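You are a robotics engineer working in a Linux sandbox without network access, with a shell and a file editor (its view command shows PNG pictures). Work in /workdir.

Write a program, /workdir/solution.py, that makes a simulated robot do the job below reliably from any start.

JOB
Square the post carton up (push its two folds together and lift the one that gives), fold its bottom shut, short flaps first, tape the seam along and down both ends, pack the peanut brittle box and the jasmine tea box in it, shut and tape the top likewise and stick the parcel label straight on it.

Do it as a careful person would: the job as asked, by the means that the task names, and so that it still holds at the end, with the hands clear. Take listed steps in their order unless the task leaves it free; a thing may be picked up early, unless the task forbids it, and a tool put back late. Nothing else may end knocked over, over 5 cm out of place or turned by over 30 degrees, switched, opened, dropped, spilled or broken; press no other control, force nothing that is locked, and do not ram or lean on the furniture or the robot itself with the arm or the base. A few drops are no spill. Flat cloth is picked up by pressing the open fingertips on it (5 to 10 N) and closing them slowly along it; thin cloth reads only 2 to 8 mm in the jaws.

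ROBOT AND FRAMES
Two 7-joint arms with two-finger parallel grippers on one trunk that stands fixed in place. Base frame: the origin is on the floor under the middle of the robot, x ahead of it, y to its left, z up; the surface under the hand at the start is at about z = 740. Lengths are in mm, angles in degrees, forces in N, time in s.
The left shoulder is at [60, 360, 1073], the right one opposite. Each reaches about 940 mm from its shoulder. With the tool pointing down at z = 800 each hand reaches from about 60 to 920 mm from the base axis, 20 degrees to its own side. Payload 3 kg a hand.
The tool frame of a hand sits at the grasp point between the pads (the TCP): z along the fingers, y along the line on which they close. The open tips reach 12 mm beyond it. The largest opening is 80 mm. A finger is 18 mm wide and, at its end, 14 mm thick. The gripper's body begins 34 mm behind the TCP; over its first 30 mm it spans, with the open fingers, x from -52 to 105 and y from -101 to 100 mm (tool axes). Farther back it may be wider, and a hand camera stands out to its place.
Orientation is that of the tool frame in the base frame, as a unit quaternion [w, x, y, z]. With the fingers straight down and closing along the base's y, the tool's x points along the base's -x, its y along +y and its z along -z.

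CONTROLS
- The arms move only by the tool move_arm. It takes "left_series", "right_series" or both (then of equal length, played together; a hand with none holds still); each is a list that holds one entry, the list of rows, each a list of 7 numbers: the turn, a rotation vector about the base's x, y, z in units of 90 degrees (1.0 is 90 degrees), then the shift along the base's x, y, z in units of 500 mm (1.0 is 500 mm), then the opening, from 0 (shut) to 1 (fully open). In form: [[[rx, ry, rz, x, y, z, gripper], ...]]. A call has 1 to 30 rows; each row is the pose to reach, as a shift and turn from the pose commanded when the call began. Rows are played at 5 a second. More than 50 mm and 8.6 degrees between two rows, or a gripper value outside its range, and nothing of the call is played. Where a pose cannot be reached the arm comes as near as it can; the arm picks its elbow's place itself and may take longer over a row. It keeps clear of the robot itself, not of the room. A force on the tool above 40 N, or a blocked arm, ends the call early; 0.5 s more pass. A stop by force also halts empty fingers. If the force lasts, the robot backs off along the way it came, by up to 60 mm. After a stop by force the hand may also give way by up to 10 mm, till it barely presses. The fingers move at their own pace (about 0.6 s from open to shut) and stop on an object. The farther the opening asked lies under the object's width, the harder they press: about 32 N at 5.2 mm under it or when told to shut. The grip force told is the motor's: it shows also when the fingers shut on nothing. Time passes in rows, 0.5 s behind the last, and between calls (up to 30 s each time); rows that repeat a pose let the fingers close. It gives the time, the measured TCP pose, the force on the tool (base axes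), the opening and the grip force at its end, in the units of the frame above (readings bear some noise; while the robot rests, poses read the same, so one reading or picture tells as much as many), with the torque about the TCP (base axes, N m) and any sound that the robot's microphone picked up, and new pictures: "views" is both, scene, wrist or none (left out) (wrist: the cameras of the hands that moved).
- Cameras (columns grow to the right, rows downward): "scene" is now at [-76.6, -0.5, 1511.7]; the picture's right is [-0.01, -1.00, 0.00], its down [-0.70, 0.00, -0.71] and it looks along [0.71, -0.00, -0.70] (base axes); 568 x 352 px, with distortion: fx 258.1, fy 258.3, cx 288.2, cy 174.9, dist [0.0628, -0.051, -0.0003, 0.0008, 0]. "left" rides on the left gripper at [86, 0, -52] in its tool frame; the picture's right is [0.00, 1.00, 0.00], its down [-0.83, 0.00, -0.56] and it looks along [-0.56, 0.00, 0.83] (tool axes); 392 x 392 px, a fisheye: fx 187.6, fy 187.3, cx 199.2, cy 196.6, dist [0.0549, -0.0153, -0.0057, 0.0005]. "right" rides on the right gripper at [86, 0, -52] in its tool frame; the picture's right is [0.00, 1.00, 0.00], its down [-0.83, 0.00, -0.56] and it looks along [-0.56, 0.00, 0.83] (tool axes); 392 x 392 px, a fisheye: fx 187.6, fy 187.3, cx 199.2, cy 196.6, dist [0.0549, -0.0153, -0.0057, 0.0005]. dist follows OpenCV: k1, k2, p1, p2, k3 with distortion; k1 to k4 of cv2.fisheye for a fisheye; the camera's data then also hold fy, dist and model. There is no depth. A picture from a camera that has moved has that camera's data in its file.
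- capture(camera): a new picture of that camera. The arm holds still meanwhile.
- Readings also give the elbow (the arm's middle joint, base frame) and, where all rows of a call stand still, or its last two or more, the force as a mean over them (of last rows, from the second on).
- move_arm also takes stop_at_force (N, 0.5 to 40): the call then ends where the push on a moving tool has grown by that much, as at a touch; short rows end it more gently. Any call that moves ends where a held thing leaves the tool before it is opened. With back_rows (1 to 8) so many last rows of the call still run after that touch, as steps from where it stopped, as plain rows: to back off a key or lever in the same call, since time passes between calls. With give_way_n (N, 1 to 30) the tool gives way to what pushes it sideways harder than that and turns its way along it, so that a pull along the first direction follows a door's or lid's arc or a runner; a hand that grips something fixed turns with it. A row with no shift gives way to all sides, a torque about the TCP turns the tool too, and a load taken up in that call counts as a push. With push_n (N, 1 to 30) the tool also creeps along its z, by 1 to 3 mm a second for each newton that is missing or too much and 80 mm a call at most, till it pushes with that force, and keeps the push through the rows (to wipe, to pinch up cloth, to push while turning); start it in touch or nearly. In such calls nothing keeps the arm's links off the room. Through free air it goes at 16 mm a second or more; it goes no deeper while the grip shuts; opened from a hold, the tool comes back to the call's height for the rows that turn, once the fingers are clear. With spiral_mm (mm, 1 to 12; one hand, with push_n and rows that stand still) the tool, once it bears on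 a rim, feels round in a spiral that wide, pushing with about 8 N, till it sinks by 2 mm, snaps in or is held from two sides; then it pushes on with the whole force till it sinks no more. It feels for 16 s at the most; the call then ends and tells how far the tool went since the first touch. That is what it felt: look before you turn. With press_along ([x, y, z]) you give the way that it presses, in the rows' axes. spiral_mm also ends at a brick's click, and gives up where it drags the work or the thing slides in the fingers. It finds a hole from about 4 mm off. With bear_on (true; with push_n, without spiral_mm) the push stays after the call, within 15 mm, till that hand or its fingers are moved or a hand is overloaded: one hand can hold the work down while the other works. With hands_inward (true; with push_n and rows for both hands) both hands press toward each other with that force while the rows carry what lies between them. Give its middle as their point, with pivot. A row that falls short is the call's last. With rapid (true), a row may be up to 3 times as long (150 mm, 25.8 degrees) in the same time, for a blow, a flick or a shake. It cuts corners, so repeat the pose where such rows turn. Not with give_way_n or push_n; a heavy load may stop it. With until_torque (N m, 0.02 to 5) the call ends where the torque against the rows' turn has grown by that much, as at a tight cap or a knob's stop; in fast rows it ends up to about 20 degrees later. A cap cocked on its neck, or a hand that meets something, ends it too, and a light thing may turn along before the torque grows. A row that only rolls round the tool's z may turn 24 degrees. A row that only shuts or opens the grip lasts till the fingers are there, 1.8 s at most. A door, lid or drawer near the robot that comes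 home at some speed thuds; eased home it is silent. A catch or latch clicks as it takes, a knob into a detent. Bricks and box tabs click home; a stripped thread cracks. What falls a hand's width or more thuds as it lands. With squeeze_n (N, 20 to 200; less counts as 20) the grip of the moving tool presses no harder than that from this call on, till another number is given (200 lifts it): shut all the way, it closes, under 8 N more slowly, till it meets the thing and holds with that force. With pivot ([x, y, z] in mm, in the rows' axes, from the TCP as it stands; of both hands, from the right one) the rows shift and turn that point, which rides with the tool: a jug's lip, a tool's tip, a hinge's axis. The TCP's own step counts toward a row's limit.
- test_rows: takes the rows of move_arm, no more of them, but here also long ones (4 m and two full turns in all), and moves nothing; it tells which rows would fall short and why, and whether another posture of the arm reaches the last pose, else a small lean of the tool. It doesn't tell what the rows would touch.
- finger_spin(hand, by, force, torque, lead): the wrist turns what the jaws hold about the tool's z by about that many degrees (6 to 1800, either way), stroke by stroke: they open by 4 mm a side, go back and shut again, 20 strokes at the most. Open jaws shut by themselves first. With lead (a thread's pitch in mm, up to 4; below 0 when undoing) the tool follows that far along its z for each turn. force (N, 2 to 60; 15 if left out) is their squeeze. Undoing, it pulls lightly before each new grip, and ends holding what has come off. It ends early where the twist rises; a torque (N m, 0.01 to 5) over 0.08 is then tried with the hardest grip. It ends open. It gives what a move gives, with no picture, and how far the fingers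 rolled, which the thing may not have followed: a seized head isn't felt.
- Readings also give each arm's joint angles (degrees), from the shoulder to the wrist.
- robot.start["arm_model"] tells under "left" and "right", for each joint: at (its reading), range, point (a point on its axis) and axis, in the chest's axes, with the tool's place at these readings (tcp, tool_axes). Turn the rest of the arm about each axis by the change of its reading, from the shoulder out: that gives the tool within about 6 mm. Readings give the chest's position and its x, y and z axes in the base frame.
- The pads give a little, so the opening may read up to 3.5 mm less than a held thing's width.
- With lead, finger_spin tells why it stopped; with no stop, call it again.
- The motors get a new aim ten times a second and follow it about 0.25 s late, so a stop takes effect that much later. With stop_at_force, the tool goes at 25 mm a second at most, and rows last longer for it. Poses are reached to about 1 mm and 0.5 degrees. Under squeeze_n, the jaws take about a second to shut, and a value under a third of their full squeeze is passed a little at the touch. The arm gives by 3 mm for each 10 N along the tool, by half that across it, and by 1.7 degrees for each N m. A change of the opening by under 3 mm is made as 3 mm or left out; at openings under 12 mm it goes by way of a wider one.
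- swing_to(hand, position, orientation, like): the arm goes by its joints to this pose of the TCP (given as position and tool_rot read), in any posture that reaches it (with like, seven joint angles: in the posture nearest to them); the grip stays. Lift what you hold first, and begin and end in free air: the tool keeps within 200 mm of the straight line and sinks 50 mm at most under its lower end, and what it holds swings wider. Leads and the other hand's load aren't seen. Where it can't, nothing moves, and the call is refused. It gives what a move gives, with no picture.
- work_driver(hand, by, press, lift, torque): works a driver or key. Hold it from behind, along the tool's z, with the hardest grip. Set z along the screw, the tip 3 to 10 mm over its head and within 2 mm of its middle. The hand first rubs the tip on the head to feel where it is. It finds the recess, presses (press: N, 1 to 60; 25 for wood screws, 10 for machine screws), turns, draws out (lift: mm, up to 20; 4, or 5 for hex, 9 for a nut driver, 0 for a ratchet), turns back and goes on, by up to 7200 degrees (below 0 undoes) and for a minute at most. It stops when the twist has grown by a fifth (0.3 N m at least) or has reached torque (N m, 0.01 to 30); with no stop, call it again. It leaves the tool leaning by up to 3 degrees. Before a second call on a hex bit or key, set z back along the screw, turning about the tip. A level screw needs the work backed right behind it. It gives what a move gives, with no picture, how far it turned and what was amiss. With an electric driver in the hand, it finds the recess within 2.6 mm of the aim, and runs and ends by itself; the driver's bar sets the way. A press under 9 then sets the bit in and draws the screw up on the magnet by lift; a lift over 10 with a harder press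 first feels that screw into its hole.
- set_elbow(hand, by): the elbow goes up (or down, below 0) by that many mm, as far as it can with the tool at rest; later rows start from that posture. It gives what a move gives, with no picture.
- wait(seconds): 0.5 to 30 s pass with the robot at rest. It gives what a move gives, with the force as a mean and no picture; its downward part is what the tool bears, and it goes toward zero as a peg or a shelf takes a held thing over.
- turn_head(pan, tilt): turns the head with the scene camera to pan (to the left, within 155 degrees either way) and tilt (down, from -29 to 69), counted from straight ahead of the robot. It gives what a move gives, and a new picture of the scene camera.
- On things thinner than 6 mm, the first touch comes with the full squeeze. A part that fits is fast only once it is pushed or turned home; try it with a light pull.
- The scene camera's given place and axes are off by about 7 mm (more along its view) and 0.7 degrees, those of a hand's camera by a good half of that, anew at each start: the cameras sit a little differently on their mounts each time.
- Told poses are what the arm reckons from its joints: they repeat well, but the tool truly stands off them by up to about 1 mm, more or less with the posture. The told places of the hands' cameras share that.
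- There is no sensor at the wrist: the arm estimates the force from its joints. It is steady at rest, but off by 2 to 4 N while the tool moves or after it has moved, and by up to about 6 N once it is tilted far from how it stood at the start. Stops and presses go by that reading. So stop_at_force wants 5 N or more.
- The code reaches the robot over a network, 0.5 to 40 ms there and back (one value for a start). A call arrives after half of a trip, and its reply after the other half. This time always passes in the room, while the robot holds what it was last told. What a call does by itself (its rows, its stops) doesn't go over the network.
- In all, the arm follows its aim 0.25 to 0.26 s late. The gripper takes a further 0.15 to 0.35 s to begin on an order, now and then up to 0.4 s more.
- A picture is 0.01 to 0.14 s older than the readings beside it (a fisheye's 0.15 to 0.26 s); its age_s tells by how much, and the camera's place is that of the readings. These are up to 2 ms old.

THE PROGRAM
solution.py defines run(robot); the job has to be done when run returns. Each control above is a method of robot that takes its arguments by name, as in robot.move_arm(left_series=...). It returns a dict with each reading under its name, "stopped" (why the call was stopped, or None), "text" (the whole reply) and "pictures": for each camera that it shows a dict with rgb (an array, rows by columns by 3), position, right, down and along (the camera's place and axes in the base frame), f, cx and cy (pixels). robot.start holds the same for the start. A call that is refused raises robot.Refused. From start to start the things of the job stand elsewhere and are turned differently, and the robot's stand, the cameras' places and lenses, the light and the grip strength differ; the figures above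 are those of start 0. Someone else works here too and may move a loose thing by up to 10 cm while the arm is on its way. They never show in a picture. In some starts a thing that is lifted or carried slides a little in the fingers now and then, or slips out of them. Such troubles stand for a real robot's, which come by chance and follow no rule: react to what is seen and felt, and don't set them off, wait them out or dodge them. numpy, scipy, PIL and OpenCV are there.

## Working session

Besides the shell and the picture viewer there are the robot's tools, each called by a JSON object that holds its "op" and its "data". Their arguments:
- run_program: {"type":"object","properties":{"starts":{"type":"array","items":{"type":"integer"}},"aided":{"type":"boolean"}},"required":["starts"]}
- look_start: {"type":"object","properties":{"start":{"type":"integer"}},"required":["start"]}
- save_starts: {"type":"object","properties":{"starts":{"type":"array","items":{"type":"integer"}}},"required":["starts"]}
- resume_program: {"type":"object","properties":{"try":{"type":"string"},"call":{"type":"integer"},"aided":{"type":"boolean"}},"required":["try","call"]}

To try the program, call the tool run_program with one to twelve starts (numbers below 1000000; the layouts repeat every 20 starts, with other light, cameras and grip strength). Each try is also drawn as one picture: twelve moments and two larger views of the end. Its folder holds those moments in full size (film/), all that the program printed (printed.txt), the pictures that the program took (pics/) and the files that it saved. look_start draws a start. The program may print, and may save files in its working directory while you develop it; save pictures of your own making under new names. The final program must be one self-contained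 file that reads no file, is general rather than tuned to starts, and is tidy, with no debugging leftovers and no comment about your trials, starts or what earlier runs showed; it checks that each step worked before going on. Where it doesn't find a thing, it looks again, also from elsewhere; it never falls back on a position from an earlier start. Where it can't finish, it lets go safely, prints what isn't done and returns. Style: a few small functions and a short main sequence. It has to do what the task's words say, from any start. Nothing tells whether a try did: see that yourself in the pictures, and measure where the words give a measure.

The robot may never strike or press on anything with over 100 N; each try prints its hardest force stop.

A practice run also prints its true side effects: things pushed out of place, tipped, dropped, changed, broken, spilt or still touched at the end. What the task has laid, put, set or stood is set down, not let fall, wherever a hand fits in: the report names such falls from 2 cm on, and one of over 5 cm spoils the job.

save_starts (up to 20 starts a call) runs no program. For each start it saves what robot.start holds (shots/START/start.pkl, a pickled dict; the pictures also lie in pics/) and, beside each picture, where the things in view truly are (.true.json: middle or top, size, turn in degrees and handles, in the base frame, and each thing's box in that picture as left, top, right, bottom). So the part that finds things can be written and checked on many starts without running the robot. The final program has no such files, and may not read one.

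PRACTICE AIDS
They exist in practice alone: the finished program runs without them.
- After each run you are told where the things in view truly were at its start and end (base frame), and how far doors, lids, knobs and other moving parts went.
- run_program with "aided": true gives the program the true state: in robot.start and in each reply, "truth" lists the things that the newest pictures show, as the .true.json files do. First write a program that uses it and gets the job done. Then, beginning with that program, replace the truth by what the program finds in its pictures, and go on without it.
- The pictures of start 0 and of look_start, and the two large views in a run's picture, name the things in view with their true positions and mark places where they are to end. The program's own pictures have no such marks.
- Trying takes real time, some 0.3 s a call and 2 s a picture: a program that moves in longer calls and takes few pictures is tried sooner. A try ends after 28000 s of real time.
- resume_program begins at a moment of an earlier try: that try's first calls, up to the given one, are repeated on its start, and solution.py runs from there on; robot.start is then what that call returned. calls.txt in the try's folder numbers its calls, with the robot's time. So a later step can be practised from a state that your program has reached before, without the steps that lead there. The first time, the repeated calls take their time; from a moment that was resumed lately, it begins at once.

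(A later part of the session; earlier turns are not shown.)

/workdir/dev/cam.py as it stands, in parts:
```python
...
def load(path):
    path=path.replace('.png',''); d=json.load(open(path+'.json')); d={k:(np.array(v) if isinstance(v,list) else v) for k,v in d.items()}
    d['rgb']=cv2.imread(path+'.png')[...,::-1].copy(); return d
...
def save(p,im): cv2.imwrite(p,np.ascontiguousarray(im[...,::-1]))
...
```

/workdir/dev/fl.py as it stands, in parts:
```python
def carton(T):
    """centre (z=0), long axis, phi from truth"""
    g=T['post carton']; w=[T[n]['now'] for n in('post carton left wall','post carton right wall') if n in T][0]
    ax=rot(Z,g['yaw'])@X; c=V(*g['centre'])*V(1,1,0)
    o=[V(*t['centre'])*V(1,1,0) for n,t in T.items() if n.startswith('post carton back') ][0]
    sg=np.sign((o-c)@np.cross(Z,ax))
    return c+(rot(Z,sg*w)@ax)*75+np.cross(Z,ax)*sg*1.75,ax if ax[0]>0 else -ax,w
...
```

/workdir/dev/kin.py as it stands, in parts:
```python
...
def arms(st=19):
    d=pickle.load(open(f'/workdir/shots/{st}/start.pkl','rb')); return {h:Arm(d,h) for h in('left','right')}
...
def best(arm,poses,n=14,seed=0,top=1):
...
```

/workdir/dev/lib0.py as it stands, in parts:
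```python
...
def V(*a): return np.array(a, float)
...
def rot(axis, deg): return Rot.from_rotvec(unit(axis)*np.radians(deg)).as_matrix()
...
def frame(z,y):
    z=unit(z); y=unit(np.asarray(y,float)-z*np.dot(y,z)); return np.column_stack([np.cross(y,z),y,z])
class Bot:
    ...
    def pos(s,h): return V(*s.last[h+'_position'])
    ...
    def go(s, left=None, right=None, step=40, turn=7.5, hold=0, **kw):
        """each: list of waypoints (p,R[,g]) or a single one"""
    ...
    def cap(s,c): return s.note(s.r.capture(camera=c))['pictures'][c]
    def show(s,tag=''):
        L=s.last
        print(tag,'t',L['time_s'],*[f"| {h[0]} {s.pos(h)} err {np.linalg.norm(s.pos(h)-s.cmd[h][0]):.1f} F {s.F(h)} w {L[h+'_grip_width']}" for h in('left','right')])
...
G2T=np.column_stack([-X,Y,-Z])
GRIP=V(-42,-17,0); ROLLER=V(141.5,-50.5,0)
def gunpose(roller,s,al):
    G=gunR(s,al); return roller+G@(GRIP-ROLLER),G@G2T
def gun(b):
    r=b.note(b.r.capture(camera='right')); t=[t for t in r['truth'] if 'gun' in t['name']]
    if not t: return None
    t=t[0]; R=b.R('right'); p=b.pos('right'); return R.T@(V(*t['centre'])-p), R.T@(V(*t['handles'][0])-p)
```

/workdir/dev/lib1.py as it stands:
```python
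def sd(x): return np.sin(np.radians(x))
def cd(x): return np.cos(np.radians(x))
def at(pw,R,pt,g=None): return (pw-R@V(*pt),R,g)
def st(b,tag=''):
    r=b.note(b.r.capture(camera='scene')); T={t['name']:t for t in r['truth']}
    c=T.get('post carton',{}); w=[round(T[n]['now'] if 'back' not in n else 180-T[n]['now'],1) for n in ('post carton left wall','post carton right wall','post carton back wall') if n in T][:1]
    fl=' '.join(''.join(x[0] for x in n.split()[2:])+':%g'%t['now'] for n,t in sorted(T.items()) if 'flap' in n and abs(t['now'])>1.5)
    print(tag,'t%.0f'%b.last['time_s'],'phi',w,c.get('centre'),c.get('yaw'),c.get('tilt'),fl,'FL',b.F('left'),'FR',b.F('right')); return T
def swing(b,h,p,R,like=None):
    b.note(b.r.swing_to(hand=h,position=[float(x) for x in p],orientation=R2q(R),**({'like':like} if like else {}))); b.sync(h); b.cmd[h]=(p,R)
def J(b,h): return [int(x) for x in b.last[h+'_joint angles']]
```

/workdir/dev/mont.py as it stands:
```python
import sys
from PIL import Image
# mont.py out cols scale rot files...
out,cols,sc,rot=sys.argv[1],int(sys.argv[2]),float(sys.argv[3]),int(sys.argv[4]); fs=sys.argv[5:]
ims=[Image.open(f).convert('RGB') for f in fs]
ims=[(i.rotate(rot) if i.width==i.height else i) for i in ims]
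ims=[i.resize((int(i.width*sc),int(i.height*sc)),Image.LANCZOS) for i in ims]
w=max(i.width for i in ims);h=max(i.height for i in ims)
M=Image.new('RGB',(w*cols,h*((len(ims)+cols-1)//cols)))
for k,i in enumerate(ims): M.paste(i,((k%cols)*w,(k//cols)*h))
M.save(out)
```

{"op": "resume_program", "data": {"try": "026_start19", "call": 70, "aided": true}}

```text
start 19: the program ran to its end; ended at 140 s after 24 calls; force stops 0; side effects: none; picture: runs/028_start19/film.png
truly, at the start (base frame, mm): post carton middle [642.0, -225.0, 742.0], turned -90.0 degrees; peanut brittle box middle [614.0, 32.0, 758.0], turned -96.0 degrees; post carton inside top [597.0, -225.0, 818.0], turned -90.0 degrees; jasmine tea box middle [525.0, 179.0, 760.0], turned 162.0 degrees; parcel label middle [717.0, 30.0, 815.0], turned -90.0 degrees; post carton back bottom flap middle [553.0, -375.0, 751.0], turned to 0.0 degrees (shut 90.0, open 0.0); label feeder middle [743.0, 30.0, 777.0], turned -90.0 degrees; post carton front bottom flap middle [553.0, -225.0, 742.0], turned to 0.0 degrees (shut 90.0, open 0.0); post carton left bottom flap middle [557.0, -190.0, 748.0], turned to 0.0 degrees (shut 90.0, open 0.0); post carton back wall middle [642.0, -375.0, 751.0], turned to 178.0 degrees (shut 90.0, open 0.0); post carton left wall middle [642.0, -190.0, 748.0], turned to 2.0 degrees (shut 90.0, open 0.0); post carton back top flap middle [731.0, -375.0, 751.0], turned to 0.0 degrees (shut 90.0, open 0.0); post carton front top flap middle [731.0, -225.0, 742.0], turned to 0.0 degrees (shut 90.0, open 0.0); post carton left top flap middle [727.0, -190.0, 748.0], turned to 0.0 degrees (shut 90.0, open 0.0); red tape gun middle [651.0, -636.0, 769.0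], turned 10.0 degrees
truly, at the end (base frame, mm): post carton middle [603.0, -351.0, 866.0], turned -5.0 degrees; peanut brittle box middle [614.0, 32.0, 758.0], turned -96.0 degrees; post carton inside top [610.0, -274.0, 911.0], turned -5.0 degrees; jasmine tea box middle [525.0, 179.0, 760.0], turned 162.0 degrees; parcel label middle [717.0, 30.0, 815.0], turned -90.0 degrees; post carton right bottom flap middle [689.0, -280.0, 926.0], turned to 70.2 degrees (shut 90.0, open 0.0); post carton back bottom flap middle [624.0, -198.0, 955.0], turned to -0.5 degrees (shut 90.0, open 0.0); post carton front bottom flap middle [603.0, -352.0, 955.0], turned to -1.4 degrees (shut 90.0, open 0.0); post carton right wall middle [725.0, -285.0, 866.0], turned to 87.4 degrees (shut 90.0, open 0.0); post carton back wall middle [624.0, -199.0, 866.0], turned to 92.6 degrees (shut 90.0, open 0.0); post carton left bottom flap middle [539.0, -269.0, 923.0], turned to 75.0 degrees (shut 90.0, open 0.0); post carton right top flap middle [725.0, -285.0, 782.0], turned to 0.0 degrees (shut 90.0, open 0.0); post carton left wall middle [502.0, -264.0, 866.0], turned to 87.4 degrees (shut 90.0, open 0.0); post carton back top flap middle [624.0, -199.0, 778.0], turned to 0.6 degrees (shut 90.0, open 0.0); post carton front top flap middle [603.0, -350.0, 778.0], turned to 1.2 degrees (shut 90.0, open 0.0); leaflet middle [991.0, -300.0, 873.0], turned -90.0 degrees
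truly, parts that move: post carton back bottom flap turns from 90 (shut) to 0 (open) degrees: 0 at the start, -0.5 to 0 on the way, -0.5 at the end; post carton front bottom flap turns from 90 (shut) to 0 (open) degrees: 0 at the start, -1.5 to 0 on the way, -1.4 at the end; post carton left bottom flap turns from 90 (shut) to 0 (open) degrees: 0 at the start, 0 to 133.2 on the way, 75 at the end; post carton back wall turns from 90 (shut) to 0 (open) degrees: 178 at the start, 92.6 to 178 on the way, 92.6 at the end; post carton left wall turns from 90 (shut) to 0 (open) degrees: 2 at the start, 2 to 87.4 on the way, 87.4 at the end; post carton back top flap turns from 90 (shut) to 0 (open) degrees: 0 at the start, 0 to 1 on the way, 0.6 at the end; post carton front top flap turns from 90 (shut) to 0 (open) degrees: 0 at the start, 0 to 1.4 on the way, 1.2 at the end; post carton left top flap turns from 90 (shut) to 0 (open) degrees: 0 at the start, 0 to 0 on the way, -0 at the end
o t103 phi [87.2] [600.0, -348.0, 866.0] -4.0 90 lbf:47.8 rbf:48 FL [-0.3  0.8 -3.2] FR [ 0.1 -1.  -0.1]
120 t111 phi [87.4] [601.0, -347.0, 867.0] -4.0 90 lbf:115.3 rbf:48 FL [ 2.3 -1.  -3. ] FR [ 1.4 -1.2  5.9]
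rel t115 phi [87.3] [601.0, -348.0, 866.0] -4.0 90 lbf:60.9 rbf:48 FL [-0.1 -1.2 -0.9] FR [ 1.6 -1.8  0.2]
135 t118 phi [87.4] [601.0, -348.0, 867.0] -4.0 90 lbf:131.6 rbf:48 FL [ 0.2 -2.1 -0.1] FR [ 1.1 -1.   7.6]
rel t121 phi [87.4] [600.0, -348.0, 866.0] -4.0 90 lbf:70.5 rbf:48 FL [ 1.3 -0.6 -0.4] FR [ 1.2 -1.5  0.4]
145 t125 phi [87.4] [593.0, -347.0, 872.0] -4.0 90 lbf:133.2 rbf:48 FL [ 0.2  0.4 -0.2] FR [ 2.1 -2.8  4.6]
rel t128 phi [87.4] [591.0, -348.0, 866.0] -6.0 90 lbf:75.3 rbf:47.9 FL [ 1.2  0.7 -1.2] FR [ 0.  -1.7  0.9]
o t129 phi [87.4] [591.0, -348.0, 866.0] -6.0 90 lbf:75.3 rbf:47.9 FL [ 2.1  0.4 -1.9] FR [ 1.8 -1.4  1.9]
142 t136 phi [87.3] [601.0, -350.0, 876.0] -5.0 90 lbf:75.1 rbf:129.8 FL [ 0.4  1.1 -4.2] FR [-0.4 -0.2  4.8]
rel t139 phi [87.4] [603.0, -351.0, 866.0] -5.0 90 lbf:75 rbf:70.3 FL [ 0.6 -0.1 -4.2] FR [-1.3 -1.3  0.7]
```

```bash
cd /workdir/dev; cat > k3.py <<'E'
exec(open('lib0.py').read()); exec(open('lib1.py').read())
from kin import *
A=arms(19); W=V(610,-274,0)
for name,h,poses in [
 ('left camdown','left',[(W+Y*110+Z*962,frame(-Y,X)),(W+Y*60+Z*951,frame(-Y,X)),(W+Y*45+Z*935,frame(-Y-Z,X))]),
 ('left hold near','left',[(W-X*90+Z*1000,frame(X-Z,Y)),(W-X*90+Z*930,frame(X-Z,Y))]),
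 ('left hold near2','left',[(W-X*90+Z*1000,frame(X-Z,-Y)),(W-X*90+Z*930,frame(X-Z,-Y))]),
 ('left hold near30','left',[(W-X*90+Z*1000,frame(X*.5-Z,Y)),(W-X*90+Z*930,frame(X*.5-Z,Y))]),
 ('left hold near30b','left',[(W-X*90+Z*1000,frame(X*.5-Z,-Y)),(W-X*90+Z*930,frame(X*.5-Z,-Y))]),
 ('gun','right',[gunpose(W+X*125+Z*860,-X,-60),gunpose(W+X*125+Z*920,-X,-60),gunpose(W+X*110+Z*932,-X,-140),gunpose(W-X*110+Z*932,-X,-140),gunpose(W-X*125+Z*860,-X,-170)]),
 ]:
    for m,Q in best(A[h],poses,top=2): print(name,int(m),[[int(x) for x in q] for q in (Q[0],Q[-1])])
E
python3 k3.py
```

```text
left camdown 50 [[19, 42, 16, 96, 108, 61, -144], [43, 44, 0, 81, 59, 35, -91]]
left camdown 50 [[18, 42, 17, 96, 107, 60, -144], [42, 44, 1, 81, 59, 35, -90]]
left hold near 40 [[89, 44, -39, 85, -21, 37, 78], [92, 53, -44, 86, -12, 31, 77]]
left hold near 40 [[98, 51, -53, 86, -2, 35, 68], [98, 58, -53, 86, 2, 30, 68]]
left hold near2 55 [[60, 37, -1, 82, -53, 48, -86], [61, 43, -3, 82, -57, 43, -80]]
left hold near2 55 [[52, 38, 9, 81, -60, 51, -84], [53, 43, 7, 82, -64, 47, -78]]
left hold near30 51 [[70, 41, -17, 75, -14, 50, 66], [72, 46, -20, 78, -11, 43, 67]]
left hold near30 50 [[77, 43, -28, 76, -4, 50, 61], [78, 48, -29, 78, -2, 43, 62]]
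left hold near30b 54 [[55, 40, 3, 74, -30, 54, -106], [55, 44, 2, 77, -32, 47, -102]]
left hold near30b 53 [[46, 41, 16, 74, -40, 57, -102], [47, 45, 14, 76, -43, 51, -98]]
gun 9 [[-19, 82, 39, 27, 48, 91, 106], [-66, 8, 37, 163, 60, 89, -69]]
gun 9 [[-19, 83, 42, 27, 45, 90, 106], [-69, 9, 41, 163, 60, 89, -69]]
```

```bash
cd /workdir/dev; cat > t5.py <<'E'
def run(robot):
    b=Bot(robot); hz=913; H=917
    W,ax,w=carton(st(b,'l')); lt=np.cross(Z,ax)
    def L(h,a,pitch,out=0,r=46,off=0):
        s=1 if h=='left' else -1; n=lt*s; R=frame(-Z*sd(pitch)-n*cd(pitch),np.cross(n,Z))
        return at(W+ax*off+n*(76.75-r*sd(a)+(1.75+out)*cd(a))+Z*(H+r*cd(a)+(1.75+out)*sd(a)),R,(9,0,12),0)
    b.go(left=(b.cmd['left'][0],b.cmd['left'][1],0),hold=2)
    p,R,_=L('left',0,0,50,off=-45); swing(b,'left',p+Z*30,R,[19,42,16,96,108,61,-144]); print(J(b,'left'))
    b.go(left=L('left',0,0,12,off=-45))
    R=rot(ax,20)@frame(-Z,ax); Hd=lambda z: at(W+lt*4+Z*(hz+z),R,(-9,0,12),1)
    b.go(right=Hd(130)); b.go(right=Hd(40),step=15); b.go(right=Hd(1),step=5,hold=2); st(b,'hold')
    a0=0
    for a1 in (15,30,40,46):
        A=np.linspace(a0,a1,4); a0=a1
        if b.go(left=[L('left',a,0,off=-45) for a in A],hold=2,step=6)['stopped']: st(b,'stop'); break
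        st(b,a1)
    b.cap('right')
    b.go(right=[Hd(30),Hd(150)],step=12); st(b,'left')
    b.go(left=[L('left',a,np.interp(a,[46,85],[0,45]),off=-45) for a in np.linspace(46,91,12)],hold=2); st(b,90)
E
cat lib0.py lib1.py fl.py t5.py > ../solution.py; tail -3 ../runs/028_start19/calls.txt
```

```text
92 138.9 s move_arm
93 138.9 s capture
94 140.0 s move_arm
```

{"op": "resume_program", "data": {"try": "028_start19", "call": 94, "aided": true}}

```text
start 19: the program ran to its end; ended at 168 s after 21 calls; force stops 0; side effects: none; picture: runs/029_start19/film.png
truly, at the start (base frame, mm): post carton middle [642.0, -225.0, 742.0], turned -90.0 degrees; peanut brittle box middle [614.0, 32.0, 758.0], turned -96.0 degrees; post carton inside top [597.0, -225.0, 818.0], turned -90.0 degrees; jasmine tea box middle [525.0, 179.0, 760.0], turned 162.0 degrees; parcel label middle [717.0, 30.0, 815.0], turned -90.0 degrees; post carton back bottom flap middle [553.0, -375.0, 751.0], turned to 0.0 degrees (shut 90.0, open 0.0); label feeder middle [743.0, 30.0, 777.0], turned -90.0 degrees; post carton front bottom flap middle [553.0, -225.0, 742.0], turned to 0.0 degrees (shut 90.0, open 0.0); post carton left bottom flap middle [557.0, -190.0, 748.0], turned to 0.0 degrees (shut 90.0, open 0.0); post carton back wall middle [642.0, -375.0, 751.0], turned to 178.0 degrees (shut 90.0, open 0.0); post carton left wall middle [642.0, -190.0, 748.0], turned to 2.0 degrees (shut 90.0, open 0.0); post carton back top flap middle [731.0, -375.0, 751.0], turned to 0.0 degrees (shut 90.0, open 0.0); post carton front top flap middle [731.0, -225.0, 742.0], turned to 0.0 degrees (shut 90.0, open 0.0); post carton left top flap middle [727.0,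 -190.0, 748.0], turned to 0.0 degrees (shut 90.0, open 0.0); red tape gun middle [651.0, -636.0, 769.0], turned 10.0 degrees
truly, at the end (base frame, mm): post carton middle [628.0, -406.0, 866.0], turned 7.0 degrees; peanut brittle box middle [614.0, 32.0, 758.0], turned -96.0 degrees; post carton inside top [619.0, -329.0, 911.0], turned 7.0 degrees; jasmine tea box middle [525.0, 179.0, 760.0], turned 162.0 degrees; parcel label middle [717.0, 30.0, 815.0], turned -90.0 degrees; post carton back bottom flap middle [616.0, -253.0, 955.0], turned to 1.3 degrees (shut 90.0, open 0.0); post carton back wall middle [616.0, -252.0, 866.0], turned to 92.4 degrees (shut 90.0, open 0.0); post carton left bottom flap middle [547.0, -339.0, 923.0], turned to 75.0 degrees (shut 90.0, open 0.0); post carton left wall middle [511.0, -342.0, 866.0], turned to 87.6 degrees (shut 90.0, open 0.0); post carton right bottom flap middle [696.0, -319.0, 923.0], turned to 75.6 degrees (shut 90.0, open 0.0); post carton back top flap middle [616.0, -252.0, 778.0], turned to -1.2 degrees (shut 90.0, open 0.0); post carton front bottom flap middle [628.0, -407.0, 955.0], turned to -1.4 degrees (shut 90.0, open 0.0); post carton right wall middle [733.0, -316.0, 866.0], turned to 87.6 degrees (shut 90.0, open 0.0); post carton left top flap middle [511.0, -342.0, 782.0], turned to -0.0 degrees (shut 90.0, open 0.0); post carton front top flap middle [627.0, -405.0, 778.0], turned to 1.6 degrees (shut 90.0, open 0.0); post carton right top flap middle [733.0, -316.0, 782.0], turned to 0.0 degrees (shut 90.0, open 0.0)
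truly, parts that move: post carton back bottom flap turns from 90 (shut) to 0 (open) degrees: 0 at the start, -0.5 to 6.3 on the way, 1.3 at the end; post carton front bottom flap turns from 90 (shut) to 0 (open) degrees: 0 at the start, -1.5 to 0 on the way, -1.4 at the end; post carton left bottom flap turns from 90 (shut) to 0 (open) degrees: 0 at the start, 0 to 133.2 on the way, 75 at the end; post carton back wall turns from 90 (shut) to 0 (open) degrees: 178 at the start, 92.4 to 178 on the way, 92.4 at the end; post carton left wall turns from 90 (shut) to 0 (open) degrees: 2 at the start, 2 to 87.6 on the way, 87.6 at the end; post carton back top flap turns from 90 (shut) to 0 (open) degrees: 0 at the start, -2.2 to 1 on the way, -1.2 at the end; post carton front top flap turns from 90 (shut) to 0 (open) degrees: 0 at the start, 0 to 3.5 on the way, 1.6 at the end; post carton left top flap turns from 90 (shut) to 0 (open) degrees: 0 at the start, 0 to 0 on the way, -0 at the end
l t140 phi [87.4] [603.0, -351.0, 866.0] -5.0 90 lbf:75 rbf:70.2 FL [ 1.2 -0.9 -3. ] FR [ 0.5 -3.1  0.5]
[10, 34, 23, 104, 101, 64, -142]
hold t154 phi [87.4] [603.0, -351.0, 866.0] -5.0 90 lbf:90.5 rbf:90.8 FL [ 2.9 -2.  -0.8] FR [ 0.7 -1.6  2.2]
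15 t156 phi [87.4] [607.0, -358.0, 866.0] -3.0 90 bbf:4.9 ftf:1.8 lbf:90.4 rbf:90.5 FL [2.2 3.  0.1] FR [ 1.1 -4.1  3. ]
30 t158 phi [87.4] [611.0, -368.0, 866.0] -1.0 90 bbf:6.3 btf:-1.7 ftf:3.5 lbf:90.4 rbf:90.5 FL [5.5 0.7 3. ] FR [ 0.7 -4.2  3.1]
40 t160 phi [87.4] [616.0, -374.0, 866.0] 1.0 90 bbf:5.5 btf:-2.2 ftf:2.9 lbf:90.5 rbf:90.6 FL [3.9 2.5 1.5] FR [ 1.  -3.8  2.7]
46 t161 phi [87.4] [618.0, -377.0, 866.0] 2.0 90 bbf:5.3 btf:-2.2 ftf:3.2 lbf:90.5 rbf:90.7 FL [3.6 3.8 5.3] FR [ 0.3 -4.   2.5]
left t164 phi [87.6] [621.0, -381.0, 866.0] 3.0 90 lbf:75.3 rbf:75.6 FL [3.2 0.9 0.4] FR [ 1.9  0.4 -1.5]
90 t168 phi [87.6] [628.0, -406.0, 866.0] 7.0 90 lbf:75 rbf:75.6 FL [ 3.  -0.4 -0.6] FR [ 1.5  0.3 -0.8]
```

```bash
cd /workdir/dev; cat > t5.py <<'E'
def run(robot):
    b=Bot(robot); hz=913; H=917
    W,ax,w=carton(st(b,'l')); lt=np.cross(Z,ax)
    def L(h,a,up=0,off=-92,out=0):
        s=1 if h=='left' else -1; n=lt*s; pitch=np.interp(a,[45,85],[0,25]); R=frame(-Z*sd(pitch)-n*cd(pitch),np.cross(n,Z))
        return at(W+ax*off+n*(76.75-75*sd(a)+out)+Z*(H+75*cd(a)+1.75*sd(a)+up),R,(9,47*s,4),1)
    p,R,_=L('left',0,20,out=50); b.go(left=(b.cmd['left'][0],b.cmd['left'][1],1)); swing(b,'left',p+Z*30,R,[19,42,16,96,108,61,-144]); print(J(b,'left'))
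    R=rot(ax,20)@frame(-Z,ax); Hd=lambda z: at(W+lt*4+Z*(hz+z),R,(-9,0,12),1)
    b.go(right=Hd(130)); b.go(right=Hd(40),step=15); b.go(right=Hd(1),step=5,hold=2); st(b,'hold')
    b.go(left=L('left',0,10),step=15)
    b.go(left=L('left',0,-8),step=3,stop_at_force=6); h=b.pos('left')[2]-L('left',0)[0][2]; print(h)
    pre=lambda a: np.interp(a,[0,15,35],[h-2,h-2,0])
    a0=0
    for a1 in (8,16,30,36,42):
        A=np.linspace(a0,a1,4); a0=a1
        if b.go(left=[L('left',a,pre(a)) for a in A],hold=2,step=6)['stopped']: st(b,'stop'); break
        st(b,a1)
    b.cap('right')
    b.go(right=[Hd(30),Hd(150)],step=12); st(b,'left')
    b.go(left=[L('left',a) for a in np.linspace(42,90,12)],hold=2); st(b,90)
    b.go(left=[L('left',a) for a in np.linspace(90,40,8)]+[L('left',40,40,out=40)],hold=2); st(b,'rel')
E
cat lib0.py lib1.py fl.py t5.py > ../solution.py
```

```text
(no output)
```

{"op": "resume_program", "data": {"try": "028_start19", "call": 94, "aided": true}}

```text
start 19: the program ran to its end; ended at 173 s after 26 calls; force stops 0; side effects: none; picture: runs/030_start19/film.png
truly, at the start (base frame, mm): post carton middle [642.0, -225.0, 742.0], turned -90.0 degrees; peanut brittle box middle [614.0, 32.0, 758.0], turned -96.0 degrees; post carton inside top [597.0, -225.0, 818.0], turned -90.0 degrees; jasmine tea box middle [525.0, 179.0, 760.0], turned 162.0 degrees; parcel label middle [717.0, 30.0, 815.0], turned -90.0 degrees; post carton back bottom flap middle [553.0, -375.0, 751.0], turned to 0.0 degrees (shut 90.0, open 0.0); label feeder middle [743.0, 30.0, 777.0], turned -90.0 degrees; post carton front bottom flap middle [553.0, -225.0, 742.0], turned to 0.0 degrees (shut 90.0, open 0.0); post carton left bottom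 flap middle [557.0, -190.0, 748.0], turned to 0.0 degrees (shut 90.0, open 0.0); post carton back wall middle [642.0, -375.0, 751.0], turned to 178.0 degrees (shut 90.0, open 0.0); post carton left wall middle [642.0, -190.0, 748.0], turned to 2.0 degrees (shut 90.0, open 0.0); post carton back top flap middle [731.0, -375.0, 751.0], turned to 0.0 degrees (shut 90.0, open 0.0); post carton front top flap middle [731.0, -225.0, 742.0], turned to 0.0 degrees (shut 90.0, open 0.0); post carton left top flap middle [727.0, -190.0, 748.0], turned to 0.0 degrees (shut 90.0, open 0.0); red tape gun middle [651.0, -636.0, 769.0], turned 10.0 degrees
truly, at the end (base frame, mm): post carton middle [602.0, -348.0, 866.0], turned -6.0 degrees; peanut brittle box middle [614.0, 32.0, 758.0], turned -96.0 degrees; post carton inside top [611.0, -271.0, 911.0], turned -6.0 degrees; jasmine tea box middle [525.0, 179.0, 760.0], turned 162.0 degrees; parcel label middle [717.0, 30.0, 815.0], turned -90.0 degrees; post carton back bottom flap middle [623.0, -222.0, 945.0], turned to 43.9 degrees (shut 90.0, open 0.0); post carton left bottom flap middle [540.0, -265.0, 917.0], turned to 83.8 degrees (shut 90.0, open 0.0); post carton front bottom flap middle [602.0, -348.0, 955.0], turned to -1.4 degrees (shut 90.0, open 0.0); post carton left wall middle [503.0, -259.0, 866.0], turned to 87.4 degrees (shut 90.0, open 0.0); post carton right bottom flap middle [687.0, -278.0, 914.0], turned to 88.6 degrees (shut 90.0, open 0.0); post carton back wall middle [626.0, -196.0, 866.0], turned to 92.6 degrees (shut 90.0, open 0.0); post carton right wall middle [725.0, -284.0, 866.0], turned to 87.4 degrees (shut 90.0, open 0.0); post carton left top flap middle [503.0, -259.0, 782.0],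 turned to -0.0 degrees (shut 90.0, open 0.0); post carton back top flap middle [626.0, -197.0, 778.0], turned to 1.7 degrees (shut 90.0, open 0.0); post carton front top flap middle [602.0, -347.0, 778.0], turned to 0.9 degrees (shut 90.0, open 0.0); post carton right top flap middle [725.0, -284.0, 782.0], turned to 0.0 degrees (shut 90.0, open 0.0)
truly, parts that move: post carton back bottom flap turns from 90 (shut) to 0 (open) degrees: 0 at the start, -0.5 to 87.7 on the way, 43.9 at the end; post carton front bottom flap turns from 90 (shut) to 0 (open) degrees: 0 at the start, -1.4 to 0 on the way, -1.4 at the end; post carton left bottom flap turns from 90 (shut) to 0 (open) degrees: 0 at the start, 0 to 90.8 on the way, 83.8 at the end; post carton back wall turns from 90 (shut) to 0 (open) degrees: 178 at the start, 92.6 to 178 on the way, 92.6 at the end; post carton left wall turns from 90 (shut) to 0 (open) degrees: 2 at the start, 2 to 87.4 on the way, 87.4 at the end; post carton back top flap turns from 90 (shut) to 0 (open) degrees: 0 at the start, -2.8 to 3.7 on the way, 1.7 at the end; post carton front top flap turns from 90 (shut) to 0 (open) degrees: 0 at the start, 0 to 0.9 on the way, 0.9 at the end; post carton left top flap turns from 90 (shut) to 0 (open) degrees: 0 at the start, 0 to 0 on the way, -0 at the end
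l t140 phi [87.4] [603.0, -351.0, 866.0] -5.0 90 lbf:75 rbf:70.2 FL [ 1.2 -0.9 -3. ] FR [ 0.5 -3.1  0.5]
[4, 19, 34, 121, 108, 62, -145]
hold t152 phi [87.4] [603.0, -351.0, 866.0] -5.0 90 lbf:90.8 rbf:90.9 FL [ 4.   0.1 -3.7] FR [-0.2 -1.1  0.2]
STOP stopped in row 6 (left hand): the force on the tool changed by as much as was asked; the commanded pose now li
0.7000000000000455
8 t156 phi [87.4] [603.0, -351.0, 866.0] -5.0 90 bbf:6.3 lbf:90.3 rbf:90.4 FL [0.5 3.  5.4] FR [ 0.  -2.3 -0.6]
16 t158 phi [87.4] [604.0, -355.0, 866.0] -5.0 90 bbf:11.3 lbf:90.2 rbf:90.3 FL [2.8 0.6 5.9] FR [ 0.2 -2.2 -0.5]
30 t160 phi [87.4] [604.0, -357.0, 866.0] -5.0 90 bbf:23.3 btf:-2.8 lbf:90.2 rbf:90.3 FL [1.6 0.6 8.3] FR [-0.2 -0.9 -0.7]
36 t162 phi [87.4] [604.0, -357.0, 866.0] -5.0 90 bbf:29.3 btf:-2.8 lbf:90.2 rbf:90.3 FL [0.7 2.  8.3] FR [-0.3 -1.2 -0.5]
42 t163 phi [87.4] [604.0, -355.0, 866.0] -5.0 90 bbf:36.4 btf:-1.7 lbf:90.1 rbf:90.1 FL [3.6 0.  8.6] FR [ 0.1 -0.4  0.3]
left t166 phi [87.4] [605.0, -353.0, 866.0] -5.0 90 bbf:38.4 lbf:82.6 rbf:88.5 FL [3.7 0.5 7.5] FR [ 0.3 -0.6  0. ]
90 t170 phi [87.4] [605.0, -348.0, 866.0] -5.0 90 bbf:87.7 btf:3.7 lbf:89.4 rbf:89.6 FL [ 2.8 -1.2  2. ] FR [ 0.1 -0.6  0.2]
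rel t173 phi [87.4] [602.0, -348.0, 866.0] -6.0 90 bbf:43.9 btf:1.7 lbf:83.8 rbf:88.6 FL [ 2.8  0.5 -1.3] FR [ 0.6 -0.4 -0.4]
```

```bash
cd /workdir/dev; cat t3.py; cat > t5.py <<'E'
def run(robot):
    b=Bot(robot); hz=913; H=917
    W,ax,w=carton(st(b,'l')); lt=np.cross(Z,ax)
    p,R=b.cmd['left']; b.go(left=(p+lt*100+Z*60,R))
    R=rot(ax,20)@frame(-Z,ax)
    E=lambda a,up=0: at(W-lt*(76.75-75*sd(a))+Z*(H+75*cd(a)+1.75*sd(a)+up),R,(np.interp(a,[60,90],[0,-3]),0,12),1)
    b.go(right=E(0,40)); b.go(right=E(0,10),step=15)
    b.go(right=E(0,-8),step=3,stop_at_force=6); h=b.pos('right')[2]-E(0)[0][2]; print(h)
    pre=lambda a: np.interp(a,[0,15,35,80,90],[h-3,h-3,-1,0,2])
    b.go(right=[E(a,pre(a)) for a in np.linspace(0,90,19)],hold=2); st(b,90)
    b.go(right=[E(a) for a in np.linspace(90,40,8)]+[E(40,80)],hold=1)
    g=b.truth['red tape gun']; c=V(*g['centre']); u=rot(Z,g['yaw'])@X; G=np.column_stack([u,np.cross(Z,u),Z]); pg=c+G@GRIP; Rg=G@G2T
    b.go(right=[(E(40,130)[0]-Y*150,R),(pg+Z*150,Rg,.6)])
    W,ax,w=carton(st(b,'rel')); lt=np.cross(Z,ax)
    RH=frame(ax*sd(50)-Z*cd(50),lt); print(RH[:,0])
    Hd=lambda z,w: at(W-ax*85+Z*(H+1.75+z),RH,(9,0,12),w/80)
    b.go(left=(b.cmd['left'][0]+Z*60,b.cmd['left'][1]))
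    p,_,_=Hd(110,70); swing(b,'left',p,RH,[60,37,-1,82,-53,48,-86]); print(J(b,'left'))
    b.go(left=Hd(50,70),step=15); b.go(left=[Hd(40,70),Hd(30,56),Hd(20,46),Hd(10,40),Hd(4,40)],step=4,hold=1); st(b,'h4')
    b.go(left=Hd(-12,40),step=2,stop_at_force=10); b.show(); print(b.pos('left')-Hd(0,40)[0]); st(b,'held')
    b.go(right=(pg,Rg),step=15); b.go(right=(pg,Rg,0),hold=3); b.go(right=(pg+Z*200,Rg),step=20); b.show(); print(gun(b),J(b,'right'))
E
cat lib0.py lib1.py fl.py t5.py > ../solution.py; tail -2 ../runs/030_start19/calls.txt
```

```text
def run(robot):
    b=Bot(robot); e=-Y
    p,R=b.cmd['right']; g=b.g['right']
    arc=lambda f:(p+e*150*(cd(f)-cd(135))+Z*150*(sd(f)-sd(135)),R)
    for f0,f1 in((133,125),(123,115),(113,105),(103,95),(93,85)):
        b.go(right=[(arc(f)[0]+Z*12,R) for f in np.linspace(f0,f1,4)],hold=2); st(b,f1)
    p=b.cmd['right'][0]
    b.go(right=[(p+Z*60+e*20,R),(p+Z*120+e*20,R)],hold=2,step=5); st(b,'free')
    b.note(robot.wait(seconds=20)); st(b,'w')
119 172.7 s move_arm
120 172.7 s capture
```

{"op": "resume_program", "data": {"try": "030_start19", "call": 120, "aided": true}}

```text
start 19: the program ran to its end; ended at 209 s after 21 calls; force stops 0; side effects: pc carton back bottom is still touched; pc carton front bottom is still touched; pc gun is still touched; picture: runs/031_start19/film.png
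truly, at the start (base frame, mm): post carton middle [642.0, -225.0, 742.0], turned -90.0 degrees; peanut brittle box middle [614.0, 32.0, 758.0], turned -96.0 degrees; post carton inside top [597.0, -225.0, 818.0], turned -90.0 degrees; jasmine tea box middle [525.0, 179.0, 760.0], turned 162.0 degrees; parcel label middle [717.0, 30.0, 815.0], turned -90.0 degrees; post carton back bottom flap middle [553.0, -375.0, 751.0], turned to 0.0 degrees (shut 90.0, open 0.0); label feeder middle [743.0, 30.0, 777.0], turned -90.0 degrees; post carton front bottom flap middle [553.0, -225.0, 742.0], turned to 0.0 degrees (shut 90.0, open 0.0); post carton left bottom flap middle [557.0, -190.0, 748.0], turned to 0.0 degrees (shut 90.0, open 0.0); post carton back wall middle [642.0, -375.0, 751.0], turned to 178.0 degrees (shut 90.0, open 0.0); post carton left wall middle [642.0, -190.0, 748.0], turned to 2.0 degrees (shut 90.0, open 0.0); post carton back top flap middle [731.0, -375.0, 751.0], turned to 0.0 degrees (shut 90.0, open 0.0); post carton front top flap middle [731.0, -225.0, 742.0], turned to 0.0 degrees (shut 90.0, open 0.0); post carton left top flap middle [727.0, -190.0, 748.0], turned to 0.0 degrees (shut 90.0, open 0.0); red tape gun middle [651.0, -636.0, 769.0], turned 10.0 degrees
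truly, at the end (base frame, mm): post carton middle [601.0, -351.0, 866.0], turned -7.0 degrees; peanut brittle box middle [614.0, 32.0, 758.0], turned -96.0 degrees; post carton inside top [610.0, -275.0, 911.0], turned -7.0 degrees; jasmine tea box middle [525.0, 179.0, 760.0], turned 162.0 degrees; parcel label middle [717.0, 30.0, 815.0], turned -90.0 degrees; post carton left bottom flap middle [537.0, -267.0, 914.0], turned to 89.5 degrees (shut 90.0, open 0.0); red tape gun middle [651.0, -636.0, 968.0], turned 10.0 degrees; post carton left wall middle [499.0, -262.0, 866.0], turned to 89.4 degrees (shut 90.0, open 0.0); post carton front bottom flap middle [606.0, -313.0, 919.0], turned to 86.8 degrees (shut 90.0, open 0.0); post carton back bottom flap middle [616.0, -236.0, 919.0], turned to 86.7 degrees (shut 90.0, open 0.0); post carton back wall middle [620.0, -198.0, 866.0], turned to 90.6 degrees (shut 90.0, open 0.0); post carton left top flap middle [500.0, -262.0, 781.0], turned to -0.0 degrees (shut 90.0, open 0.0); post carton back top flap middle [620.0, -199.0, 778.0], turned to 0.9 degrees (shut 90.0, open 0.0); post carton front top flap middle [601.0, -350.0, 778.0], turned to 1.5 degrees (shut 90.0, open 0.0); post carton right wall middle [722.0, -287.0, 866.0], turned to 89.4 degrees (shut 90.0, open 0.0); post carton right top flap middle [722.0, -288.0, 782.0], turned to 0.0 degrees (shut 90.0, open 0.0)
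truly, parts that move: post carton back bottom flap turns from 90 (shut) to 0 (open) degrees: 0 at the start, -0.5 to 87.7 on the way, 86.7 at the end; post carton front bottom flap turns from 90 (shut) to 0 (open) degrees: 0 at the start, -1.4 to 89.9 on the way, 86.8 at the end; post carton left bottom flap turns from 90 (shut) to 0 (open) degrees: 0 at the start, 0 to 90.8 on the way, 89.5 at the end; post carton back wall turns from 90 (shut) to 0 (open) degrees: 178 at the start, 90.6 to 178 on the way, 90.6 at the end; post carton left wall turns from 90 (shut) to 0 (open) degrees: 2 at the start, 2 to 89.4 on the way, 89.4 at the end; post carton back top flap turns from 90 (shut) to 0 (open) degrees: 0 at the start, -2.8 to 3.7 on the way, 0.9 at the end; post carton front top flap turns from 90 (shut) to 0 (open) degrees: 0 at the start, 0 to 1.5 on the way, 1.5 at the end; post carton left top flap turns from 90 (shut) to 0 (open) degrees: 0 at the start, 0 to 0 on the way, -0 at the end
l t173 phi [87.4] [602.0, -348.0, 866.0] -6.0 90 bbf:43.9 btf:1.7 lbf:83.8 rbf:88.6 FL [ 3.   0.5 -1.4] FR [ 0.6 -0.3 -0.5]
STOP stopped in row 5 (right hand): the force on the tool changed by as much as was asked; the commanded pose now l
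3.1236885505691134
90 t182 phi [89.3] [602.0, -349.0, 866.0] -6.0 90 bbf:38.8 fbf:89.9 lbf:89.7 rbf:89.7 FL [ 5.3 -0.5 -1.6] FR [ 0.3 -2.2  4.5]
rel t190 phi [89.0] [601.0, -350.0, 866.0] -7.0 90 bbf:38.8 fbf:45.5 lbf:87.4 rbf:86.9 FL [ 3.6 -0.8  0.4] FR [ 1.2  0.5 -1.1]
[-0.6  0.1 -0.8]
[113, 81, -87, 88, 59, 41, 28]
h4 t200 phi [89.4] [601.0, -351.0, 866.0] -7.0 90 bbf:82.3 fbf:82.5 lbf:89.3 rbf:89.3 FL [0.7 0.4 3. ] FR [ 1.4 -0.7 -0.6]
STOP stopped in row 8 (left hand): the force on the tool changed by as much as was asked; the commanded pose now li
 t 202.6 | l [ 523.3 -264.5  937.5] err 0.0 F [-1.3  0.8  2.6] w 39.6 | r [ 612.7 -660.   918.6] err 0.0 F [ 1.4 -0.9 -0.4] w 47.7
[-0.6 -1.3  4.1]
held t203 phi [89.4] [601.0, -351.0, 866.0] -7.0 90 bbf:86.5 fbf:86.3 lbf:89.5 rbf:89.5 FL [-1.3  0.8  2.6] FR [ 1.4 -0.9 -0.4]
 t 209.3 | l [ 523.8 -263.8  937.1] err 0.9 F [1.8 1.2 1.5] w 39.6 | r [ 612.  -660.5  969.2] err 0.8 F [ 1.3 -1.6 -2.4] w 21.8
(array([-42.6,  17.5,   0.8]), array([50.7,  0.2, -0.5])) [-60, 23, 35, 106, -17, 54, -27]
```

```bash
cd /workdir; ls runs/031_start19/pics runs/031_start19/film; tail -3 runs/031_start19/calls.txt; python3 dev/mont.py /tmp/m.png 2 1.6 180 $(ls runs/031_start19/pics/*right.png | tail -1) $(ls runs/031_start19/film/* | tail -1)
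```

```text
runs/031_start19/film:
00_139s.png
01_147s.png
02_156s.png
03_166s.png
04_173s.png
05_173s.png
06_182s.png
07_190s.png
08_201s.png
09_201s.png
10_203s.png
11_209s.png

runs/031_start19/pics:
153_scene.json
153_scene.png
154_scene.json
154_scene.png
161_scene.json
161_scene.png
164_scene.json
164_scene.png
170_scene.json
170_scene.png
172_scene.json
172_scene.png
176_right.json
176_right.png
139 206.8 s move_arm
140 209.3 s move_arm
141 209.3 s capture
```

View /tmp/m.png

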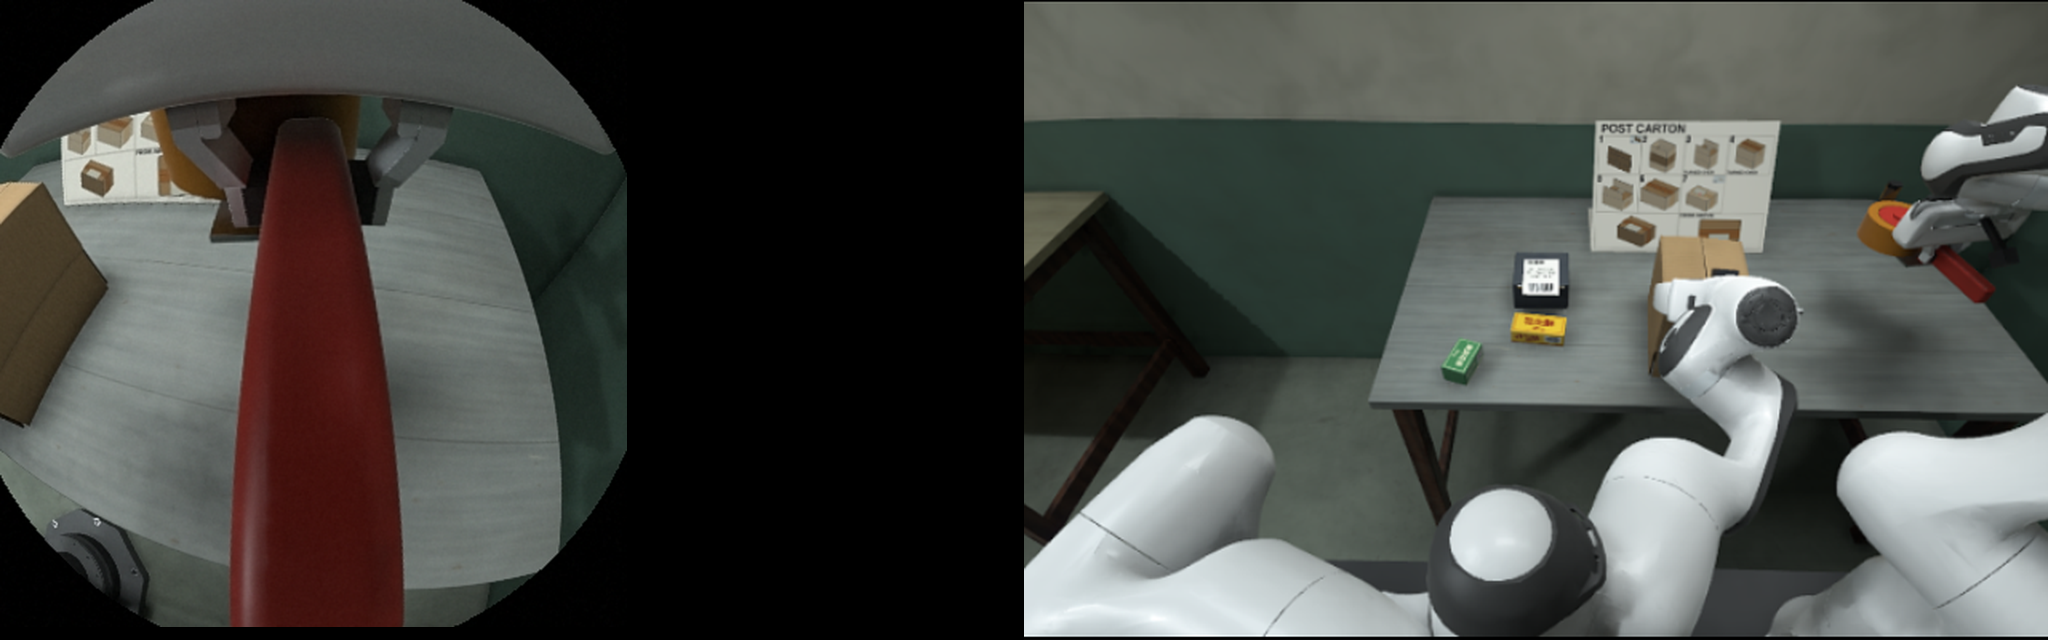

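```bash
cd /workdir; cat > /tmp/f.py <<'E'
import sys,glob,json,numpy as np
sys.path.insert(0,'dev'); from cam import *
c0=np.array([651,-636,769.]); u=np.array([np.cos(np.radians(10)),np.sin(np.radians(10)),0]); v=np.cross([0,0,1],u)
head=c0+u*120-v*30; L=[]
for f in glob.glob('runs/0*_start19/pics/*_right.json')+glob.glob('runs/0*_start19/pics/*_left.json'):
    d=json.load(open(f)); r=head-np.array(d['position']); L.append((np.linalg.norm(r)+500*(r@np.array(d['along'])/np.linalg.norm(r)<.8),f,d['position']))
L.sort(); print(*L[:8],sep='\n')
ims=[]
for _,f,_ in L[:4]:
    c=load(f[:-5]); ims.append(gam(cv2.resize(c['rgb'][::-1,::-1],None,fx=1.6,fy=1.6,interpolation=cv2.INTER_CUBIC),.7))
save('/tmp/m.png',np.vstack([np.hstack(ims[:2]),np.hstack(ims[2:])]))
E
python3 /tmp/f.py
```

```text
(np.float64(108.65767562674289), 'runs/005_start19/pics/013_right.json', [688.9, -647.8, 836.0])
(np.float64(121.5172902484258), 'runs/005_start19/pics/020_right.json', [824.3, -587.2, 863.7])
(np.float64(125.18933755089371), 'runs/005_start19/pics/025_right.json', [760.5, -725.4, 863.7])
(np.float64(128.83261435302808), 'runs/005_start19/pics/008_right.json', [697.7, -651.5, 872.3])
(np.float64(130.68914244869129), 'runs/005_start19/pics/029_right.json', [824.1, -719.3, 864.1])
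(np.float64(132.57168123704878), 'runs/005_start19/pics/010_right.json', [690.6, -647.5, 871.7])
(np.float64(136.09986166080563), 'runs/005_start19/pics/017_right.json', [707.0, -592.1, 874.9])
(np.float64(288.7863968706866), 'runs/005_start19/pics/002_right.json', [647.5, -636.9, 1028.3])
```

View /tmp/m.png

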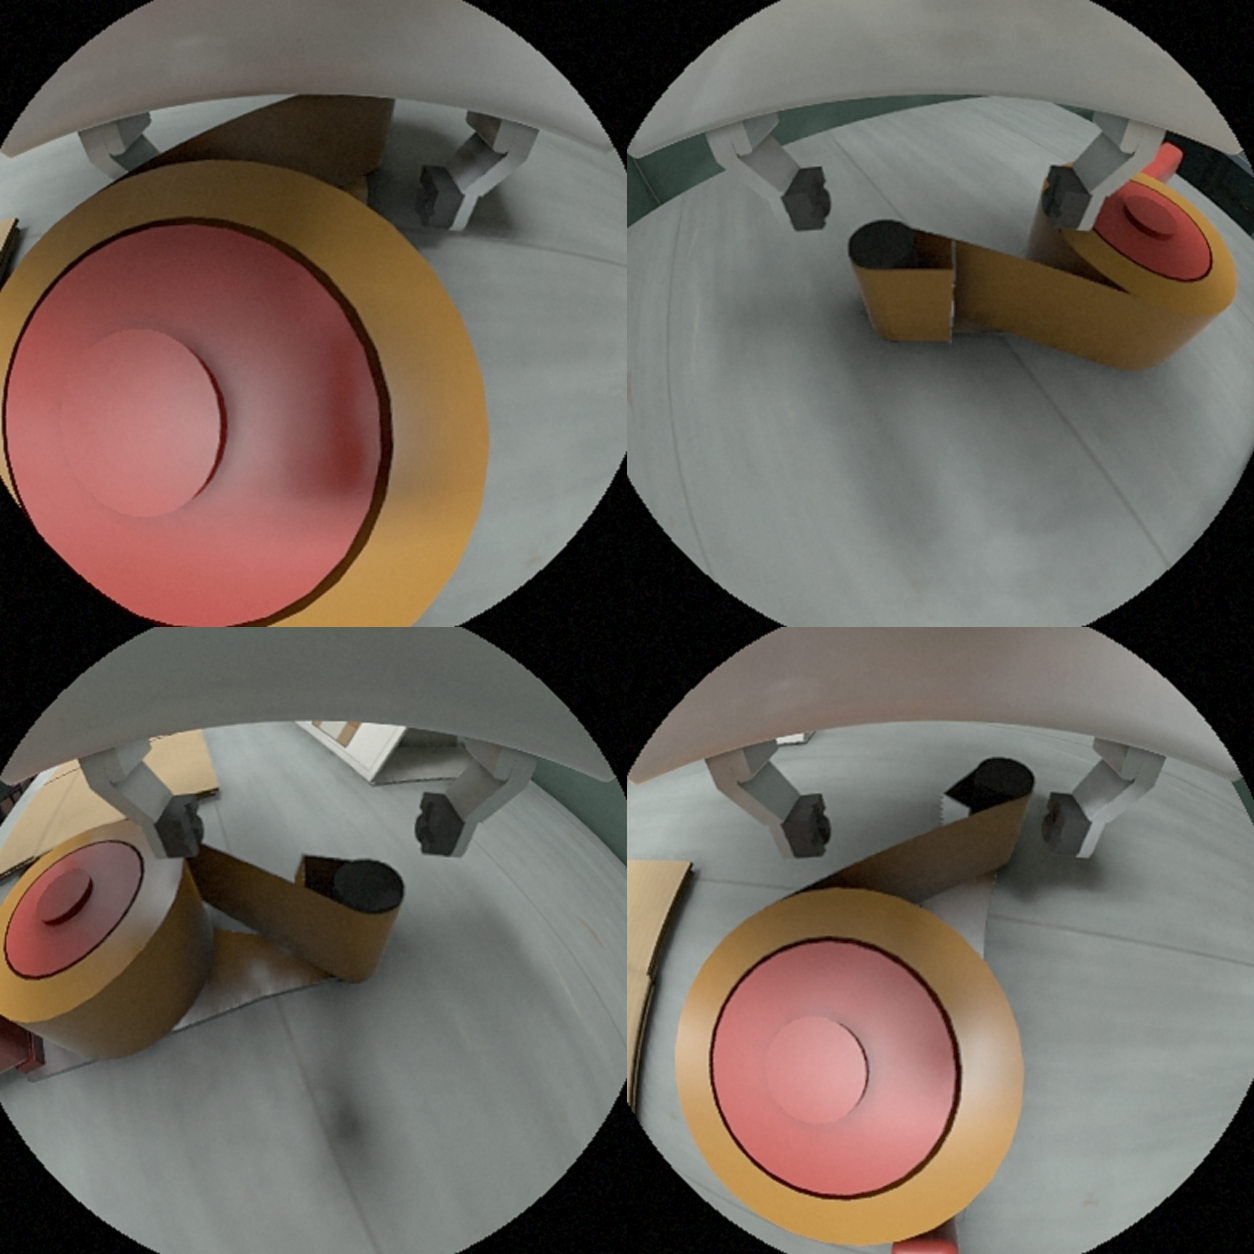

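```bash
cd /workdir/dev; cat > t5.py <<'E'
def run(robot):
    b=Bot(robot); H=917
    W,ax,w=carton(st(b,'l')); lt=np.cross(Z,ax); s=-ax
    p,R=b.cmd['left']; b.go(left=(p-Z*4,R),step=1,hold=2); st(b,'press')
    G=lambda x,z,al: (*gunpose(W+ax*x+Z*(H+z),s,al),0)
    p,R,_=G(100,80,-105); b.go(right=(b.cmd['right'][0]+Z*150,b.cmd['right'][1])); b.go(right=(p,R,0),step=25,turn=5); print(J(b,'right'),gun(b))
    b.go(right=G(100,30,-105),step=15)
    b.go(right=G(100,0,-105),step=2,stop_at_force=8); z=b.pos('right')[2]-G(100,0,-105)[0][2]; print(z); b.show()
    b.go(right=G(100,z-3,-105),step=2,hold=3); b.show()
    for x in(70,40,10):
        r=b.go(right=G(x,z-3,-105),step=4,hold=2); b.show(); st(b,x); print([(k,v) for k,v in r.items() if 'sound' in k or 'hear' in k], b.last['right_moment'],gun(b))
    b.go(right=G(0,50,-105),step=4,hold=2); b.show(); T=st(b); print(list(T)); print(b.last['text'][-600:])
E
cat lib0.py lib1.py fl.py t5.py > ../solution.py
```

```text
(no output)
```

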